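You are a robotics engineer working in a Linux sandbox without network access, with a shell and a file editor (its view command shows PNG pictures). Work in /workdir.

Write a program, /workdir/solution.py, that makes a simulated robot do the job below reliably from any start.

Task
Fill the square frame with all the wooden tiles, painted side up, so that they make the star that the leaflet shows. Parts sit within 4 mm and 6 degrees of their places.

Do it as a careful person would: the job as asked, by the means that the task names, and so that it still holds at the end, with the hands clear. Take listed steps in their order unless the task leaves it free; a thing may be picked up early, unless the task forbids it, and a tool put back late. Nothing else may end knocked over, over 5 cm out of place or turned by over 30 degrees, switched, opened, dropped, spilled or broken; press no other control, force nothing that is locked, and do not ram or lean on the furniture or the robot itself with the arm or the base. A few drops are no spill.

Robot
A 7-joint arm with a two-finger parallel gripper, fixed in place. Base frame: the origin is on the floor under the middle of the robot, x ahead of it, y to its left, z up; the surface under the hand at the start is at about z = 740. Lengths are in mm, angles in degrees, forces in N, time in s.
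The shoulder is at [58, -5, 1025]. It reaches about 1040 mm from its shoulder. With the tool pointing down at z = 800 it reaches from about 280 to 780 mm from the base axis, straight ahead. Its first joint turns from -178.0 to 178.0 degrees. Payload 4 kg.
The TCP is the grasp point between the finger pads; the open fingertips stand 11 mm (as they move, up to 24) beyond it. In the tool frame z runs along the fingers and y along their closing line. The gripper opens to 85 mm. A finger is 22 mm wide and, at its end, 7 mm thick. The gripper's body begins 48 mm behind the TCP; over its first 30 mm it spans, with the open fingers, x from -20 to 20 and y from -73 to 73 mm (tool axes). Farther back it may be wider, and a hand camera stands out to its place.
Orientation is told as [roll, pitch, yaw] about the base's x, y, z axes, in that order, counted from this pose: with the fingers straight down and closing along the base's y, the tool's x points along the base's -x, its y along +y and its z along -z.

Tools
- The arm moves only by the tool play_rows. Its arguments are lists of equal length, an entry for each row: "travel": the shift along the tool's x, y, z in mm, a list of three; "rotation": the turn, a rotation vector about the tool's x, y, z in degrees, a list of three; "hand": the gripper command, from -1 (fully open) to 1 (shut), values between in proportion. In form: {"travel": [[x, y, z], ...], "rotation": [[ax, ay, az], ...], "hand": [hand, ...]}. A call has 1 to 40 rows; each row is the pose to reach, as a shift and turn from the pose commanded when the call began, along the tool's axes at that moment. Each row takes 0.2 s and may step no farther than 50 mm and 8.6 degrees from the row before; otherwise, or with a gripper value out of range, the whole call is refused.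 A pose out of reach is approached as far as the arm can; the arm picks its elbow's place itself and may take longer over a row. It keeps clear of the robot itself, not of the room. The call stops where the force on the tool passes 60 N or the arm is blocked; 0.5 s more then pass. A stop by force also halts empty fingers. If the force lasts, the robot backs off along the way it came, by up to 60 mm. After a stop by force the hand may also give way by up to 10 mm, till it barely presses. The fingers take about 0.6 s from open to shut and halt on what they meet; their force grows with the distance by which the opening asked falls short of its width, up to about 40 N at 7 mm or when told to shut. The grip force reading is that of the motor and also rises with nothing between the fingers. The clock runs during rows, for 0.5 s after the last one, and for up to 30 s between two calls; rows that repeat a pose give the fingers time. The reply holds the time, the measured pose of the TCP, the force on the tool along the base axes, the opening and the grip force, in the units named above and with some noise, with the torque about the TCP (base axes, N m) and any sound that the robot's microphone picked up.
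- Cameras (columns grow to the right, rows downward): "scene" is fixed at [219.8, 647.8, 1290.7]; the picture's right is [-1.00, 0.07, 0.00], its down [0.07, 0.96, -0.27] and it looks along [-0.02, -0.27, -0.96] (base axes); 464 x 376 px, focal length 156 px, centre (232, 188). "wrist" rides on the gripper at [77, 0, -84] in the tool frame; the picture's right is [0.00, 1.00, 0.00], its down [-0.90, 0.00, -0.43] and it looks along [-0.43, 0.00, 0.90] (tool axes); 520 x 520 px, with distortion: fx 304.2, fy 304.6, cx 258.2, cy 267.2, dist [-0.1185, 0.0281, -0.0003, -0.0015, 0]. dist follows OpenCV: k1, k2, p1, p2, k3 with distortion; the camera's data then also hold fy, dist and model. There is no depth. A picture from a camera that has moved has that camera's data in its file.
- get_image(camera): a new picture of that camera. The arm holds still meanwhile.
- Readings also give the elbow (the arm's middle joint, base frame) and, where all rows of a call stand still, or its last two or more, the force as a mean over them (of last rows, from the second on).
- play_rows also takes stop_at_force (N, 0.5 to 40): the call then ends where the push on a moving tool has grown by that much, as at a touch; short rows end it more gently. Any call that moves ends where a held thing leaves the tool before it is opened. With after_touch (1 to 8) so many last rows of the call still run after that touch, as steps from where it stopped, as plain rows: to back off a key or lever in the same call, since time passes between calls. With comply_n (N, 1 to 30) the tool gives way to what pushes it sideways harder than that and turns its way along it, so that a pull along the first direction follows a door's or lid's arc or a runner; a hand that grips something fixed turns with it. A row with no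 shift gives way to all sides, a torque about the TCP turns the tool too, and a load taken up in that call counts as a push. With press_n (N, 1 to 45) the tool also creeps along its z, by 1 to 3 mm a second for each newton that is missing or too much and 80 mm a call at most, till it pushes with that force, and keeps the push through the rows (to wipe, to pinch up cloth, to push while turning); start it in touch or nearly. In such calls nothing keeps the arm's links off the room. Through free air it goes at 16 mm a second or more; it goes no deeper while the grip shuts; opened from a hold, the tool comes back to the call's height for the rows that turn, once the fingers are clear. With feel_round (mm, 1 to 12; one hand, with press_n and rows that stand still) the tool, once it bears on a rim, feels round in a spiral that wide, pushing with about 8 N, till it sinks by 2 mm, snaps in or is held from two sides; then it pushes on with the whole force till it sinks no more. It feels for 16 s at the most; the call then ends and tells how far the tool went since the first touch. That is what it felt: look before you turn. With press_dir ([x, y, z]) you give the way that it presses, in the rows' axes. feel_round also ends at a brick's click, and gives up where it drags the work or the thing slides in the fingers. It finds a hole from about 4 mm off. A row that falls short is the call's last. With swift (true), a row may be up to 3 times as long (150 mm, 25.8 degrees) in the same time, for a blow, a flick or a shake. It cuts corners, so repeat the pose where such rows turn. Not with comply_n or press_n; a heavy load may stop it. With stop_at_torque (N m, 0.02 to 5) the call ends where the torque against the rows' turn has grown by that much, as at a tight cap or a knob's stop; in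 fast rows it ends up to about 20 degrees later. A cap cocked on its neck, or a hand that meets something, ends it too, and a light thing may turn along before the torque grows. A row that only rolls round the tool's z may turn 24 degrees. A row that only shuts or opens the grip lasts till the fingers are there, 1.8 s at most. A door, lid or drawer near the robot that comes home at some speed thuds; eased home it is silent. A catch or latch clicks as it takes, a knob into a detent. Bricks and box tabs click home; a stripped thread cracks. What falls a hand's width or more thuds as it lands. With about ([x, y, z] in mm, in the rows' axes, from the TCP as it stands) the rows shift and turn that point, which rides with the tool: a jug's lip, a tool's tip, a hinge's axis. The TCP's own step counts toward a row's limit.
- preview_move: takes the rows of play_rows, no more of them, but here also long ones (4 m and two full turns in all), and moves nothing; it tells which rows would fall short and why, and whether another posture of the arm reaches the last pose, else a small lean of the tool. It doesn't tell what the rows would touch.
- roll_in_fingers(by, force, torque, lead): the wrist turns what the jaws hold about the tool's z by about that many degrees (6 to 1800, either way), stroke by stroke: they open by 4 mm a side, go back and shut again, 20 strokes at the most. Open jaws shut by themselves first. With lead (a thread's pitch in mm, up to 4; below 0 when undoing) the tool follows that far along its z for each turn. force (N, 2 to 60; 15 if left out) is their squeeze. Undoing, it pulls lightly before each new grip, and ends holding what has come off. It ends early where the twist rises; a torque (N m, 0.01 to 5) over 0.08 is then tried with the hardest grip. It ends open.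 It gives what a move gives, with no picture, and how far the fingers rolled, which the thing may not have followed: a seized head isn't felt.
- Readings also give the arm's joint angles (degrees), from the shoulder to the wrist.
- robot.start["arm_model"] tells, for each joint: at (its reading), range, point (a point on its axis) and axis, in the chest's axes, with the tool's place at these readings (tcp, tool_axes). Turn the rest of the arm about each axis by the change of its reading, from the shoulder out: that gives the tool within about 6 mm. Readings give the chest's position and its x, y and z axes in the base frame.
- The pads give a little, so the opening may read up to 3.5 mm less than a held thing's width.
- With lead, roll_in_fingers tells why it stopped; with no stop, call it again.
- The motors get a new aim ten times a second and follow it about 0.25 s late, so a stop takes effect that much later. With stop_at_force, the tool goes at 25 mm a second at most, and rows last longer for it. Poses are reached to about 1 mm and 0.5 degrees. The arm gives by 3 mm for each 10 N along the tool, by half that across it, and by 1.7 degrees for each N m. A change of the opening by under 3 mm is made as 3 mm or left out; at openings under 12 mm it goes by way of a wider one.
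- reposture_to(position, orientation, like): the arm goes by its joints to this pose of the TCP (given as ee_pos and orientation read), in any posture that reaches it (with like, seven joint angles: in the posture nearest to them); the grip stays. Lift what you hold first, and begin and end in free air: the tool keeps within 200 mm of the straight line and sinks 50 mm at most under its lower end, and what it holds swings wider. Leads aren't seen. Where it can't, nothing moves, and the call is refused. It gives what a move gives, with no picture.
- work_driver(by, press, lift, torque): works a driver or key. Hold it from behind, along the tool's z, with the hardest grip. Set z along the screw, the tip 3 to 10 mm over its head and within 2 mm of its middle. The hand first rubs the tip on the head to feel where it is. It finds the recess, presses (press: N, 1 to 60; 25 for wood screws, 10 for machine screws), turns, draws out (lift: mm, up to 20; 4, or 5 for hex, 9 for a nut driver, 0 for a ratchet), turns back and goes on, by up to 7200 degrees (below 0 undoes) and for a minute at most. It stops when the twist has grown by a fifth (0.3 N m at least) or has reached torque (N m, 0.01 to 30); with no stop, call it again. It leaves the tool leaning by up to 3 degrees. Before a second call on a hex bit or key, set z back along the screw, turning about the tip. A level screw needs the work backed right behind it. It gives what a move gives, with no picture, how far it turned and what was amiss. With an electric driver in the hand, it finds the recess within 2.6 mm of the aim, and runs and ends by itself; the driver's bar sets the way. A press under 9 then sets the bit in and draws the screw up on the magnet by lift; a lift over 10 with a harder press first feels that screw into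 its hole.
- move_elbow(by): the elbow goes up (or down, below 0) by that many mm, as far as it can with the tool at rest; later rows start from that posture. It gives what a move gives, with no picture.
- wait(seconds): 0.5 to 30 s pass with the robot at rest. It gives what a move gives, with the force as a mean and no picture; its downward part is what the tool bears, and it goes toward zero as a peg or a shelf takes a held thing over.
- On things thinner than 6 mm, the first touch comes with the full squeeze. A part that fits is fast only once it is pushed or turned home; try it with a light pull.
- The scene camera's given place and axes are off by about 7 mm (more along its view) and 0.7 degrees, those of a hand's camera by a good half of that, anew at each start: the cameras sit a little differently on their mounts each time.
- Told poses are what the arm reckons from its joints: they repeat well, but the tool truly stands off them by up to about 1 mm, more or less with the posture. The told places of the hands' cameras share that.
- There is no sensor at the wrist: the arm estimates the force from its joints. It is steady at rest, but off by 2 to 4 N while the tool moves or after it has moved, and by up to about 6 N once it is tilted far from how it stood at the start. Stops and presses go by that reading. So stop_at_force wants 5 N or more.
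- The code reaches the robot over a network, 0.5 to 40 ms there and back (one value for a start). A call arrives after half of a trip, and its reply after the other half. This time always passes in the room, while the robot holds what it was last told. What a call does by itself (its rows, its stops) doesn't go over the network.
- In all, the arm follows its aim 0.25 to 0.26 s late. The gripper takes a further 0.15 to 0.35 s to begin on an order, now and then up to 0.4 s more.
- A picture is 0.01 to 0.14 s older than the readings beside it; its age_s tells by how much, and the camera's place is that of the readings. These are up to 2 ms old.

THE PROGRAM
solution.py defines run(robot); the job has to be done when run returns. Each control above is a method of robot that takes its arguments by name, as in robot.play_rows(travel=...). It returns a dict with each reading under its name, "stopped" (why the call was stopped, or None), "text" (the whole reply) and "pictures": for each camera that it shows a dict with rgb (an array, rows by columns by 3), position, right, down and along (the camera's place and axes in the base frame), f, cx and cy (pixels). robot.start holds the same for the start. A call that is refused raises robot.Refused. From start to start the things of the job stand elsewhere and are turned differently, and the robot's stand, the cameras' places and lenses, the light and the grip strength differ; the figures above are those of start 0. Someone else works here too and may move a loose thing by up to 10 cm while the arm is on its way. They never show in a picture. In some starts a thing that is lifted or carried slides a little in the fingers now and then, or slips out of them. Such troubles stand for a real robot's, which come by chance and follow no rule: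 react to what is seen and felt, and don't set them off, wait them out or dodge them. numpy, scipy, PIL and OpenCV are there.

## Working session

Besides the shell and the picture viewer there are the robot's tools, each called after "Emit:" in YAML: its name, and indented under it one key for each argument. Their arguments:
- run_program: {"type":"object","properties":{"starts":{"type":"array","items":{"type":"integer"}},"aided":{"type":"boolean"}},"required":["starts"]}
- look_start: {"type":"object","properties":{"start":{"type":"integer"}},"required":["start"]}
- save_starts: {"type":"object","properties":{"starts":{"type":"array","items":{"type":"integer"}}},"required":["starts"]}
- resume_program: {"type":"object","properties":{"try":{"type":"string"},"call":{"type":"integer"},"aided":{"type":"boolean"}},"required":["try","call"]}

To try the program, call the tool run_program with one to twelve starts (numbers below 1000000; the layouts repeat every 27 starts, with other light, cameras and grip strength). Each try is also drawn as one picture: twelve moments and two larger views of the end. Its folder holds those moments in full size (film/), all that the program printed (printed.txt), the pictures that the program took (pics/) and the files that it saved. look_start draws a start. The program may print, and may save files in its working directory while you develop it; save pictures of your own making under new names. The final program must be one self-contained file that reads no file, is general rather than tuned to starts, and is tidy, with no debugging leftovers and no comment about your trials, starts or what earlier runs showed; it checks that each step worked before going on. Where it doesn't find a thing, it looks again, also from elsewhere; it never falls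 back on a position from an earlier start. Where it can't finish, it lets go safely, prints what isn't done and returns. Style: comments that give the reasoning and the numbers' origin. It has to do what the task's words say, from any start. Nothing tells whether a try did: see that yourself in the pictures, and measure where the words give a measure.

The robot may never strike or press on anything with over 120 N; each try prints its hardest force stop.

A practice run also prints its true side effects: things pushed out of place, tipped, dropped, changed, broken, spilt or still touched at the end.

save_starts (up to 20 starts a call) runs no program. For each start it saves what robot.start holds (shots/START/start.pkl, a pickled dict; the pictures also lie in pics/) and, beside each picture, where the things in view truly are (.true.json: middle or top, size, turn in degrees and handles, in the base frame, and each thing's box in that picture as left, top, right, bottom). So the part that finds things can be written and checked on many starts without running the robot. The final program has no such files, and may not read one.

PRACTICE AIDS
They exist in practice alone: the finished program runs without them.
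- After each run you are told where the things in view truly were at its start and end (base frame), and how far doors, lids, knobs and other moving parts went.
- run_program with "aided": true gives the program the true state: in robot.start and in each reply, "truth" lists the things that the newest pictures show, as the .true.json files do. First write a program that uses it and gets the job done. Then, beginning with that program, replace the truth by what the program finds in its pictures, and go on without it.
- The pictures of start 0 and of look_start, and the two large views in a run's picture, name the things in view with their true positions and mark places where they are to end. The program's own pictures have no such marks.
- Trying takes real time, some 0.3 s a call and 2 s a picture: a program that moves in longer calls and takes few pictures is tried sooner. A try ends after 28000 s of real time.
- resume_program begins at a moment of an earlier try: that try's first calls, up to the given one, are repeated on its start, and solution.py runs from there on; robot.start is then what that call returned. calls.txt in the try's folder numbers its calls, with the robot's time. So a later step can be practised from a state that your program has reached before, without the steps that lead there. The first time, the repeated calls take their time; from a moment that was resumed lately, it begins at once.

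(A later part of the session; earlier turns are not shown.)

View /workdir/my/a.png

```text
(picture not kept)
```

```bash
cd /workdir; cat runs/005_start16/out.txt | grep -v '^chest\|^elbow\|^wrist_t\|^gr' | cut -c1-190
```

```text
go [ 387.  430. 1000.] err [-0.1  0.4 -0.4] [-0.2 -0.1 -0.3] [30.4, 41.0, -46.3, 67.2, 28.7, 83.0, 152.1] None [-0.5, -0.9, 0.3] 2.5
t: 4.3
ee_pos: [387.2, 430.1, 1000.1]
orientation: [-0.1, 0.0, 45.1]
contact_force: [1.4, -0.4, -0.9]
joint angles: [44.1, 34.8, -16.2, 67.9, 9.4, 78.5, 165.8]
out of reach, approached as far as the arm can: row 1
go [ 387.  430. 1000.] err [ 0.2  0.1 -0.2] [-0.1 -0.1  0.1] [44.0, 34.8, -16.2, 67.9, 9.5, 78.5, 165.7] None [1.6, -0.2, -1.0] 5.2
go [387. 430. 900.] err [ 0.5 -0.4 -0.2] [-0.1 -0.   0.1] [44.3, 39.6, -14.8, 78.6, 10.6, 63.3, 164.5] None [0.3, -1.1, -0.3] 6.7
go [387. 430. 860.] err [ 0.5 -0.4  4.1] [ 0.1  0.1 -6.6] [22.2, 86.9, -111.0, 80.3, 90.3, 111.1, 175.3] None [-0.3, -1.3, -1.6] 9.7
go [387. 430. 860.] err [ 0.2 -0.2  4.7] [-0.2 -0.3 -6.7] [19.9, 77.8, -96.9, 80.2, 79.2, 98.9, 116.7] None [-0.8, -0.4, 0.2] 12.7
go [387. 430. 860.] err [-0.2  0.   4.7] [ 0.1 -0.1 -6.4] [19.4, 74.5, -92.0, 80.2, 75.2, 94.5, 58.1] None [0.4, -0.7, 1.1] 15.6
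go [387. 430. 860.] err [0.2 0.  4.8] [ 0.1  0.1 -6.5] [19.2, 70.9, -86.5, 80.1, 70.6, 89.9, -0.2] None [0.0, 1.4, -1.2] 18.6
go [387. 430. 900.] err [0.1 0.4 4.2] [ 0.2 -0.1 -6.6] [19.8, 63.1, -80.8, 77.3, 61.9, 87.6, -56.0] None [-0.4, -0.1, -1.1] 21.3
go [387. 430. 810.] err [ 0.3 -0.2  4.5] [-0.1  0.1 -6.7] [19.1, 76.7, -86.2, 82.5, 76.1, 88.3, 27.4] None [-0.6, 0.0, -0.6] 25.0
go [387. 430. 810.] err [-0.1 -0.1  4.4] [ 0.1 -0.1 -6.4] [19.0, 81.1, -92.9, 83.1, 81.7, 93.8, 115.9] None [0.6, -0.7, 0.4] 29.0
go [387. 430. 810.] err [-0.5 -0.3  4.2] [  0.    0.2 -16.3] [20.9, 90.1, -106.2, 83.0, 92.0, 106.0, 175.1] None [0.7, -1.2, 1.3] 31.9
go [387. 430. 860.] err [ 0.5 -0.2  4.2] [  0.1  -0.  -16. ] [7.4, 86.6, -107.1, 88.9, 79.5, 88.3, 110.6] None [-0.5, -2.0, 0.1] 35.2
go [387. 430. 860.] err [0.2 0.  4.2] [ -0.1   0.2 -16.2] [34.6, 69.5, -75.2, 68.1, 72.2, 103.7, 110.4] None [0.1, 0.8, -0.8] 37.4
go [387. 430. 860.] err [ 0.5 -0.3  3.9] [  0.    0.1 -16.1] [24.3, 72.9, -80.8, 61.2, 58.1, 98.8, 123.6] None [0.7, -0.9, 0.4] 39.1
go [387. 430. 860.] err [ 0.  -0.1  4.1] [ -0.2   0.1 -16.2] [17.4, 62.1, -79.0, 96.4, 77.9, 75.1, 97.2] None [-1.2, -0.2, -0.3] 40.8
go [387. 430. 820.] err [-0.5 -0.5  4. ] [  0.    0.  -16.1] [19.4, 70.3, -78.5, 82.6, 68.8, 81.8, 110.4] None [0.7, -0.2, -0.1] 42.2
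fine
go [387.2 430.  820. ] err [-0.5 -0.4  4.3] [  0.1  -0.1 -16.2] [19.4, 70.3, -78.5, 82.6, 68.8, 81.8, 110.3] None [0.7, -0.1, 0.1] 43.1
go [387.4 430.  820. ] err [-0.7 -0.4  4.2] [  0.1  -0.1 -16.2] [19.4, 70.3, -78.5, 82.6, 68.8, 81.8, 110.3] None [0.8, -0.3, 0.0] 44.0
go [387.6 430.  820. ] err [0.1 0.  4.3] [  0.1  -0.1 -16.2] [19.5, 70.3, -78.5, 82.4, 68.8, 81.8, 110.5] None [0.5, -0.2, -0.2] 44.9
go [388. 430. 820.] err [-0.3  0.   4.3] [  0.1  -0.1 -16.2] [19.5, 70.3, -78.5, 82.4, 68.8, 81.8, 110.5] None [0.4, -0.3, -0.1] 45.8
go [387.6 430.  820. ] err [0.1 0.  4.3] [  0.1  -0.1 -16.2] [19.5, 70.3, -78.5, 82.4, 68.8, 81.8, 110.5] None [0.4, -0.2, -0.1] 46.7
go [387.2 430.  820. ] err [-0.1 -0.3  4.1] [  0.1  -0.1 -16.2] [19.4, 70.3, -78.4, 82.6, 68.8, 81.7, 110.4] None [0.6, -0.2, -0.4] 47.6
go [387.  430.3 820. ] err [ 0.1 -0.6  4. ] [  0.1  -0.1 -16.2] [19.4, 70.3, -78.4, 82.6, 68.8, 81.7, 110.4] None [0.5, -0.3, -0.3] 48.6
go [387.  430.6 820. ] err [-0.5  0.   3.9] [  0.1  -0.1 -16.1] [19.6, 70.3, -78.4, 82.4, 68.8, 81.8, 110.4] None [-0.6, -0.7, 0.3] 49.5
go [387. 430. 820.] err [ 0.  -0.2  4.2] [  0.1  -0.1 -16.2] [19.4, 70.2, -78.4, 82.6, 68.8, 81.7, 110.4] None [-0.4, -0.2, 1.4] 50.4
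go [387. 430. 819.] err [ 0.1 -0.3  4.3] [  0.1  -0.1 -16.2] [19.4, 70.3, -78.3, 82.6, 68.9, 81.6, 110.4] None [-0.8, -0.8, 1.1] 51.3
go [387. 430. 817.] err [ 0.  -0.4  3.9] [  0.1  -0.1 -16.1] [19.5, 70.5, -78.2, 82.7, 69.0, 81.4, 110.3] None [-1.5, -0.7, -0.1] 52.2
go [387. 430. 812.] err [0.2 0.  4.6] [  0.1  -0.1 -16.1] [19.5, 70.8, -77.9, 82.9, 69.3, 81.0, 110.2] None [0.0, 0.2, 0.0] 53.1
go [387. 430. 800.] err [-0.1 -0.3  4.3] [  0.1  -0.1 -16.2] [19.5, 72.2, -77.8, 83.4, 70.7, 80.5, 109.5] None [-1.4, -0.7, 0.4] 54.0
go [387. 430. 800.] err [-0.2 -0.2  4.1] [  0.1  -0.1 -16.2] [19.5, 72.2, -77.8, 83.4, 70.7, 80.5, 109.5] None [-1.4, -0.8, 0.5] 55.0
go [387. 430. 820.] err [-0.6 -0.3  4.6] [  0.1  -0.1 -16.2] [19.4, 70.3, -78.7, 82.6, 68.9, 81.9, 110.3] None [0.8, -0.5, -0.4] 55.9
go [387. 430. 820.] err [-0.5 -0.3  4.5] [  0.1  -0.1 -16.4] [19.4, 70.3, -78.7, 82.6, 68.9, 81.9, 110.3] None [0.8, -0.5, -0.4] 56.8
go [387. 430. 820.] err [-0.5 -0.3  4.5] [  0.1  -0.1 -16.1] [19.4, 70.4, -78.7, 82.6, 69.0, 81.9, 110.7] None [0.0, -0.2, -0.3] 57.7
go [387. 430. 820.] err [-0.5 -0.3  4.5] [  0.1  -0.1 -16.3] [19.4, 70.3, -78.7, 82.6, 69.0, 81.9, 110.7] None [-0.2, -0.2, -0.2] 58.6
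go [387. 430. 820.] err [-0.5 -0.3  4.5] [  0.1  -0.1 -16.2] [19.4, 70.4, -78.7, 82.6, 69.0, 82.0, 111.2] None [-0.4, -0.8, -0.8] 59.5
go [387. 430. 820.] err [-0.6 -0.3  4.4] [  0.1  -0.1 -16.3] [19.4, 70.3, -78.6, 82.6, 68.9, 81.9, 110.8] None [-0.7, -1.1, -1.1] 60.4
go [387. 430. 820.] err [-0.5 -0.3  4.5] [  0.1  -0.1 -15.9] [19.4, 70.3, -78.7, 82.6, 68.9, 81.9, 110.8] None [-0.7, -0.9, -1.1] 61.4
go [387. 430. 820.] err [-0.5 -0.3  4.5] [  0.1  -0.1 -16.2] [19.4, 70.3, -78.6, 82.6, 68.8, 81.8, 110.3] None [-1.0, -0.3, -1.2] 62.3
go [387. 430. 820.] err [-0.3 -0.1  4.4] [  0.1  -0.1 -16.1] [19.5, 70.3, -78.5, 82.6, 68.8, 81.8, 110.3] None [-0.6, 0.0, -0.3] 65.0
go [387. 430. 790.] err [-0.2 -0.1  4.1] [  0.1  -0.1 -16.2] [19.6, 73.0, -77.2, 83.7, 71.5, 79.7, 109.2] None [0.1, 0.1, 0.0] 65.9
go [387. 430. 755.] err [ 0.  -0.3 16.2] [  0.1  -0.1 -16.1] [19.7, 74.5, -75.3, 84.4, 72.9, 77.4, 108.6] stopped in row 15: the force on the tool changed by as much as was asked; the comman
t: 69.4
ee_pos: [387.0, 429.7, 771.2]
orientation: [0.0, -0.1, 28.9]
contact_force: [-0.4, 1.0, 1.3]
joint angles: [19.7, 74.5, -75.3, 84.4, 72.9, 77.4, 108.6]
joints allow a turn about the tool's z of: [360.0, -70.0]
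stopped in row 15: the force on the tool changed by as much as was asked; the commanded pose now lies on the row's line, as far along as the tool got
[387.0, 429.7, 771.3] [-0.5, 1.1, 1.2]
go [387.  429.7 771.7] err [-0.1 -0.4 -0.5] [ 0.   0.  -0.1] [19.5, 75.2, -76.3, 84.5, 73.6, 78.2, 124.4] None [-1.3, -0.4, -1.0] 71.7
[387.0, 429.3, 771.3] [-1.2, -0.3, -1.0]
go [387.  429.7 772.2] err [-0.1 -0.2  0.1] [ 0.1 -0.1 -0.1] [19.5, 75.0, -76.3, 84.5, 73.5, 78.3, 124.4] None [-1.6, 0.1, -0.7] 73.7
[386.9, 429.4, 772.1] [-1.6, 0.1, -0.7]
go [387.  429.7 772.7] err [-0.1 -0.2 -0.5] [ 0.1 -0.1 -0.1] [19.5, 75.0, -76.3, 84.5, 73.5, 78.3, 124.4] None [-1.7, 0.2, -0.9] 75.6
[386.9, 429.4, 772.2] [-1.7, 0.1, -0.8]
go [387.  429.7 773.2] err [-0.2 -0.1  0. ] [ 0.1 -0.1 -0.1] [19.5, 74.9, -76.4, 84.4, 73.4, 78.3, 124.4] None [-1.6, -0.3, -1.3] 77.5
[386.7, 429.6, 773.1] [-1.7, -0.5, -1.1]
go [387.  429.7 773.7] err [-0.2 -0.2 -0.6] [ 0.1 -0.1 -0.1] [19.5, 75.0, -76.4, 84.4, 73.4, 78.3, 124.4] None [-1.4, -0.4, -1.2] 79.4
go [387. 430. 790.] err [-0.2 -0.6 -0.4] [ 0.1 -0.1 -0.1] [19.4, 74.0, -78.0, 84.0, 72.7, 80.1, 124.7] None [-1.9, -0.3, -0.5] 80.3
go [323. 366. 790.] err [ 0.2 -0.3  0.1] [ 0.1 -0.1 -0.1] [13.9, 70.6, -79.4, 103.3, 73.1, 75.8, 111.6] None [0.6, -0.6, 0.2] 81.9
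go [323. 366. 755.] err [-0.3  0.2 24.3] [ 0.   0.  -0.1] [14.3, 71.4, -78.3, 103.5, 74.1, 74.8, 111.2] stopped in row 9: the force on the tool changed by as much as was asked; the commanded
t: 84.1
ee_pos: [322.7, 366.2, 779.3]
orientation: [0.0, 0.0, 44.9]
contact_force: [0.6, -0.6, 0.9]
joint angles: [14.3, 71.4, -78.3, 103.5, 74.1, 74.8, 111.2]
joints allow a turn about the tool's z of: [360.0, -60.0]
stopped in row 9: the force on the tool changed by as much as was asked; the commanded pose now lies on the row's line, as far along as the tool got
[322.8, 366.3, 779.3] [0.7, -0.4, -0.4]
go [322.7 366.2 779.8] err [ 0.1  0.1 -0.5] [ 0.1 -0.1 -0.1] [14.3, 71.4, -78.3, 103.5, 74.1, 74.8, 111.2] None [1.0, -0.6, -0.3] 86.0
[322.8, 366.3, 779.3] [0.6, -0.4, -0.3]
go [322.7 366.2 780.3] err [0.2 0.2 0.2] [ 0.1 -0.1 -0.1] [14.2, 71.3, -78.3, 103.5, 74.0, 74.8, 111.2] None [-0.3, -1.5, 0.1] 87.9
[322.9, 366.4, 780.4] [-0.5, -1.4, 0.1]
go [322.7 366.2 780.8] err [ 0.2  0.2 -0.4] [ 0.1 -0.1 -0.1] [14.2, 71.3, -78.3, 103.5, 74.0, 74.8, 111.2] None [-0.5, -1.5, 0.1] 89.9
[322.9, 366.4, 780.4] [-0.6, -1.4, 0.2]
go [322.7 366.2 781.3] err [ 0.1  0.2 -0.1] [ 0.1 -0.1 -0.1] [14.2, 71.2, -78.4, 103.4, 73.8, 74.9, 111.3] None [-0.1, -1.6, -0.4] 91.8
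[322.7, 366.3, 781.1] [-0.3, -1.7, -0.2]
go [322.7 366.2 781.8] err [ 0.1  0.1 -0.7] [ 0.1 -0.1 -0.1] [14.2, 71.2, -78.4, 103.4, 73.8, 74.9, 111.3] None [-0.1, -1.8, -0.2] 93.7
go [323. 366. 790.] err [ 0.  -0.6 -0.2] [ 0.1 -0.1 -0.1] [13.9, 70.3, -79.1, 103.3, 72.8, 75.4, 111.7] None [-0.2, -0.5, -1.0] 94.7
go [287. 330. 790.] err [ 0.2 -0.5  0.3] [ 0.1 -0.1 -0.1] [12.0, 67.9, -79.6, 113.2, 73.1, 72.4, 104.4] None [0.4, -0.1, -0.6] 95.8
go [287. 330. 755.] err [0.4 0.3 8.7] [ 0.   0.  -0.1] [12.8, 70.7, -77.1, 113.7, 76.7, 71.0, 102.9] stopped in row 16: the force on the tool changed by as much as was asked; the commanded p
t: 99.5
ee_pos: [287.4, 330.3, 763.7]
orientation: [0.0, 0.0, 44.9]
contact_force: [-0.5, -0.8, -0.4]
joint angles: [12.8, 70.7, -77.1, 113.7, 76.7, 71.0, 102.9]
joints allow a turn about the tool's z of: [360.0, -70.0]
stopped in row 16: the force on the tool changed by as much as was asked; the commanded pose now lies on the row's line, as far along as the tool got
[287.6, 330.2, 763.7] [-0.4, -0.8, -0.9]
go [287.4 330.3 764.2] err [-0.2 -0.3 -0.4] [ 0.1 -0.1  0.4] [12.8, 70.7, -77.1, 113.8, 76.7, 71.0, 103.3] None [0.0, -1.5, 0.4] 101.5
[287.2, 330.0, 763.7] [0.0, -1.4, 0.2]
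go [287.4 330.3 764.7] err [ 0.1 -0.1  0.1] [ 0.1 -0.1  0.4] [12.7, 70.6, -77.2, 113.7, 76.6, 71.0, 103.4] None [-0.5, -1.9, 0.3] 103.4
[287.5, 330.2, 764.7] [-0.3, -1.9, 0.3]
go [287.4 330.3 765.2] err [ 0.1 -0.1 -0.5] [ 0.1 -0.1  0.4] [12.7, 70.6, -77.2, 113.7, 76.6, 71.0, 103.4] None [-0.3, -1.7, 0.2] 105.3
[287.5, 330.2, 764.7] [-0.2, -1.9, 0.3]
go [287.4 330.3 765.7] err [ 0.  -0.3  0.1] [ 0.1 -0.1  0.4] [12.7, 70.5, -77.3, 113.7, 76.4, 71.1, 103.4] None [-0.4, -1.3, 0.0] 107.3
[287.3, 330.0, 765.7] [-0.5, -1.4, 0.1]
go [287.4 330.3 766.2] err [-0.1 -0.3 -0.5] [ 0.1 -0.1  0.4] [12.7, 70.5, -77.3, 113.7, 76.4, 71.1, 103.4] None [-0.5, -1.3, 0.2] 109.2
go [287. 330. 790.] err [ 0.  -0.1  0.2] [ 0.1 -0.1  0.4] [12.1, 67.9, -79.5, 113.1, 73.0, 72.4, 104.9] None [-1.0, 0.1, -0.5] 110.1
```

```bash
cd /workdir; mkdir -p src
cat > src/a_base.py <<'E'
import itertools

import cv2
import numpy as np
from scipy.spatial.transform import Rotation

UP = np.array([0.0, 0.0, 1.0])
TOOL_DOWN = np.diag([-1.0, 1.0, -1.0])   # tool axes at orientation [0, 0, 0]


class Trouble(Exception):
    """A step did not work; the caller looks again and tries anew."""


def note(*words):
    """Progress line for whoever watches the job."""
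    print(*words)


# ---------------------------------------------------------------- geometry

def unit(v):
    return v / np.linalg.norm(v, axis=-1, keepdims=True)


def turn(vector):
    """Rotation matrix of a rotation vector in degrees."""
    return cv2.Rodrigues(np.radians(np.asarray(vector, float)))[0]


def turn_vector(matrix):
    return Rotation.from_matrix(matrix).as_rotvec(degrees=True)


def spin(angle):
    return turn(UP * angle)


def heading(v):
    return np.degrees(np.arctan2(v[1], v[0]))


def along(angle):
    return np.array([np.cos(np.radians(angle)), np.sin(np.radians(angle)), 0.0])


def wrap(angle, period=360.0):
    return (angle + period / 2) % period - period / 2


def angle_between(a, b):
    return np.degrees(np.arccos(np.clip(np.dot(a, b), -1.0, 1.0)))


def shortest_turn(a, b):
    """The least rotation that takes unit vector a to unit vector b."""
    axis = np.cross(a, b)
    if np.linalg.norm(axis) < 1e-9:
        axis = np.cross(a, [0.6, 0.0, 0.8])
    return turn(unit(axis) * angle_between(a, b))


class Pose:
    """A rigid placement: axes R (columns) and origin p."""

    def __init__(self, R=None, p=(0.0, 0.0, 0.0)):
        self.R = np.eye(3) if R is None else R
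        self.p = np.array(p, float)

    def __matmul__(self, other):
        return Pose(self.R @ other.R, self.R @ other.p + self.p)

    def __call__(self, points):
        return np.asarray(points, float) @ self.R.T + self.p

    def inverse(self):
        return Pose(self.R.T, -self.R.T @ self.p)

    def local(self, points):
        return (np.asarray(points, float) - self.p) @ self.R

    def shifted(self, shift):
        return Pose(self.R, self.p + shift)

    def raised(self, height):
        return self.shifted(UP * height)

    def at_height(self, z):
        return self.raised(z - self.p[2])

    def nudged(self, step):
        """Shifted by step[:3] and turned about its origin by step[3:] (outer axes)."""
        return Pose(turn(step[3:]) @ self.R, self.p + step[:3])

    def step_to(self, other):
        return np.r_[other.p - self.p, turn_vector(other.R @ self.R.T)]

    @property
    def yaw(self):
        return heading(self.R[:, 0])


def tool_pose(p, yaw):
    return Pose(spin(yaw) @ TOOL_DOWN, p)
E
cat > src/c_arm.py <<'E'


# --------------------------------------------------------------------- arm

class Arm:
    """Absolute moves on top of play_rows, which only knows relative rows."""

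    REACH = 718.0        # shoulder to wrist: 735 stretched, less a margin for a bent elbow
    HAND = 309.5         # wrist centre to TCP, from the arm model
    ROLL_LIMIT = 168.0   # the last joint ends at 175

    def __init__(self, robot):
        self.robot = robot
        model = robot.start["arm_model"]
        chest = Pose(np.array(robot.start["chest axes"]).T, robot.start["chest position"])
        self.rest = np.array(model["at"])
        self.points = chest(model["point"])
        self.axes = unit(np.array(model["axis"]) @ chest.R.T)
        self.limits = np.array(model["range"])
        self.shoulder = np.r_[self.points[0, :2], self.points[1, 2]]
        self.read(robot.start)
        self.rest_pose = self.aim = self.pose
        self.opening = 85.0

    def read(self, reply):
        self.reply = reply
        turned = Rotation.from_euler("xyz", reply["orientation"], degrees=True).as_matrix()
        self.pose = Pose(turned @ TOOL_DOWN, reply["ee_pos"])
        self.joints = np.array(reply["joint angles"])
        self.width = reply["grip_width"]
        self.force = np.array(reply["contact_force"])

    def azimuth(self, p):
        return heading(p - self.shoulder)

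    def stretch(self, pose):
        """How far the wrist centre would be from the shoulder."""
        return np.linalg.norm(pose.p - self.HAND * pose.R[:, 2] - self.shoulder)

    def forward(self, joints):
        """Tool pose and Jacobian (mm and degrees, per degree) at these joint angles."""
        chain, points, axes = Pose(), [], []
        for point, axis, angle in zip(self.points, self.axes, joints - self.rest):
            points.append(chain(point))
            axes.append(chain.R @ axis)
            R = turn(axis * angle)
            chain = chain @ Pose(R, point - R @ point)
        pose = chain @ self.rest_pose
        axes = np.array(axes)
        return pose, np.hstack([np.radians(np.cross(axes, pose.p - points)), axes]).T

    def follow(self, joints, poses):
        """Joint angles after following the poses with least motion, and the
        most that a joint came too near its end on the way (degrees)."""
        weight = np.array([0.2, 0.2, 0.2, 1.0, 1.0, 1.0])
        margin = 175.0 - self.ROLL_LIMIT
        excess = -margin
        for goal in poses:
            for _ in range(2):
                pose, J = self.forward(joints)
                J = J * weight[:, None]
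                error = pose.step_to(goal) * weight
                joints = joints + J.T @ np.linalg.solve(J @ J.T + 1e-3 * np.eye(6), error)
            over = np.maximum(self.limits[:, 0] - joints, joints - self.limits[:, 1]) + margin
            excess = max(excess, over.max())
        return joints, excess

    @staticmethod
    def line(start, goal, laps=0, step=40.0, sweep=8.0):
        """Poses on the straight way to goal. The tool's z swings over directly,
        while the roll about it takes the short way plus so many full turns."""
        swing = shortest_turn(start.R[:, 2], goal.R[:, 2])
        roll = heading(((swing @ start.R).T @ goal.R)[:, 0]) + 360.0 * laps
        swing = turn_vector(swing)
        count = max(np.linalg.norm(goal.p - start.p) / step,
                    np.hypot(np.linalg.norm(swing), roll) / sweep, 1.0)
        parts = np.linspace(0.0, 1.0, int(np.ceil(count)) + 1)[1:]
        return [Pose(turn(swing * a) @ start.R @ spin(roll * a), start.p + (goal.p - start.p) * a)
                for a in parts]

    def winding(self, start, joints, goal):
        """Which way round to roll so that the last joint stays in its range.
        Returns the laps, the joints at the goal and their excess (see follow)."""
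        end, excess = self.follow(joints, self.line(start, goal, 0, 90.0, 25.0))
        laps = int(np.round(end[6] / 360.0)) if abs(end[6]) > 180.0 else 0
        if laps:
            end, excess = self.follow(joints, self.line(start, goal, laps, 90.0, 25.0))
        return laps, end, excess

    def play(self, poses, **options):
        """Run through the poses; False if the arm was stopped or fell short."""
        while poses:
            # A call has 40 rows at most; 20 rows of 8 degrees also stay below half a turn.
            far = any(np.trace(self.aim.R.T @ q.R) < -0.9 for q in poses[:40])
            count = 20 if far else 40
            part, poses = poses[:count], poses[count:]
            rows = [self.aim.inverse() @ q for q in part]
            self.read(self.robot.play_rows(
                travel=[row.p.tolist() for row in rows],
                rotation=[turn_vector(row.R).tolist() for row in rows],
                hand=[1.0 - self.opening / 42.5] * len(rows), **options))
            if self.reply["stopped"] or "out of reach" in self.reply["text"]:
                self.aim = self.pose     # the robot then counts from where it got to
                return False
            self.aim = Pose(Rotation.from_matrix(part[-1].R).as_matrix(), part[-1].p)
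        return True

    def move(self, *goals, step=40.0, **options):
        """Move in free air through the goals, or raise Trouble."""
        poses, start, joints = [], self.aim, self.joints
        for goal in goals:
            laps, joints, _ = self.winding(start, joints, goal)
            poses += self.line(start, goal, laps, step)
            start = goal
        if not self.play(poses + poses[-1:], **options):
            raise Trouble("the arm did not get there: %s" % self.reply["text"].splitlines()[-1])
        # The joints stick by some 0.5 mm at random; only a lasting error is a drift of the aim.
        self.aim = self.aim.nudged(0.3 * self.aim.step_to(self.pose))

    def view_pose(self, target, height, side=0.0):
        """Tool over the target, with the camera toward the robot (side 0) or turned
        from there, leaning in from the robot's side where it would not reach upright."""
        azimuth = self.azimuth(target)
        for lean in range(0, 50, 2):
            R = turn(along(azimuth - 90.0) * lean) @ spin(azimuth + side) @ TOOL_DOWN
            pose = Pose(R, target - R[:, 2] * height)
            if self.stretch(pose) < self.REACH - 15.0:
                break
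        return pose
E
cat > my/collect.py <<'E'

import pickle
def run(robot):
    arm=Arm(robot); log=[]
    fr=[t for t in robot.start['truth'] if 'frame' in t['name']][0]
    c=np.array(fr['centre']); c[2]=750
    az=arm.azimuth(c); yaw=az+wrap(fr['yaw']-az,90)
    def pic(name,pose):
        try: arm.move(pose)
        except Trouble as e: print(name,e)
        r=robot.get_image(camera='wrist')
        log.append(dict(name=name,pic=r['pictures']['wrist'],pose=(arm.pose.R,arm.pose.p),width=arm.width,joints=arm.joints,truth=r['truth']))
    sc=robot.start['pictures']['scene']; g=sc['position']+sc['along']*(740-sc['position'][2])/sc['along'][2]
    pic('find',arm.view_pose(arm.shoulder*[1,1,0]+along(arm.azimuth(g))*520+UP*740,300,-10))
    for h,side in ((140,0),(110,-90),(140,-180),(110,-270)): pic('cal',arm.view_pose(c,h,side))
    t=along(yaw+90)
    for s,side in ((200,-270),(400,-270),(330,-180),(400,-70),(250,0),(0,-10),(-250,0),(-400,-70),(-200,-90),(-330,-180),(-400,-290)):
        pic('survey',arm.view_pose(c+t*s,220,side))
    pickle.dump(log,open('log.pkl','wb'))
    print(max(abs(l['joints'][6]) for l in log), [int(l['joints'][2]) for l in log])
E
cat src/a_base.py src/c_arm.py my/collect.py > solution.py
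python3 - <<'E'
import pickle,numpy as np
exec(open('/workdir/solution.py').read())
class R: start=pickle.load(open('/workdir/shots/16/start.pkl','rb'))
a=Arm(R)
print(a.shoulder,a.stretch(a.pose),a.joints)
for side in (0,-90,-180,-270,20,40,60):
    g=a.view_pose(np.array([387,430,750.]),140,side); l,j,e=a.winding(a.pose,a.joints,g); print(side,l,j.round(),round(e))
E
```

```text
[6.0000e+01 1.0000e-01 1.0249e+03] 525.5056612444816 [ -1.9  20.9 -39.3  88.9  13.5  75.  140.9]
0 0 [ 29.  47. -45.  79.  34.  68. 155.] -7
-90 0 [ 38.  42. -26.  79.  19.  63.  76.] -7
-180 0 [49. 39. -7. 80.  5. 61. -4.] -7
-270 1 [ 59.  39.  12.  80.  -8.  61. -83.] -7
20 0 [ 28.  49. -49.  79.  37.  69. 173.] 5
40 1 [  65.   40.   22.   81.  -16.   63. -128.] -7
60 1 [  63.   39.   18.   80.  -13.   62. -110.] -7
```

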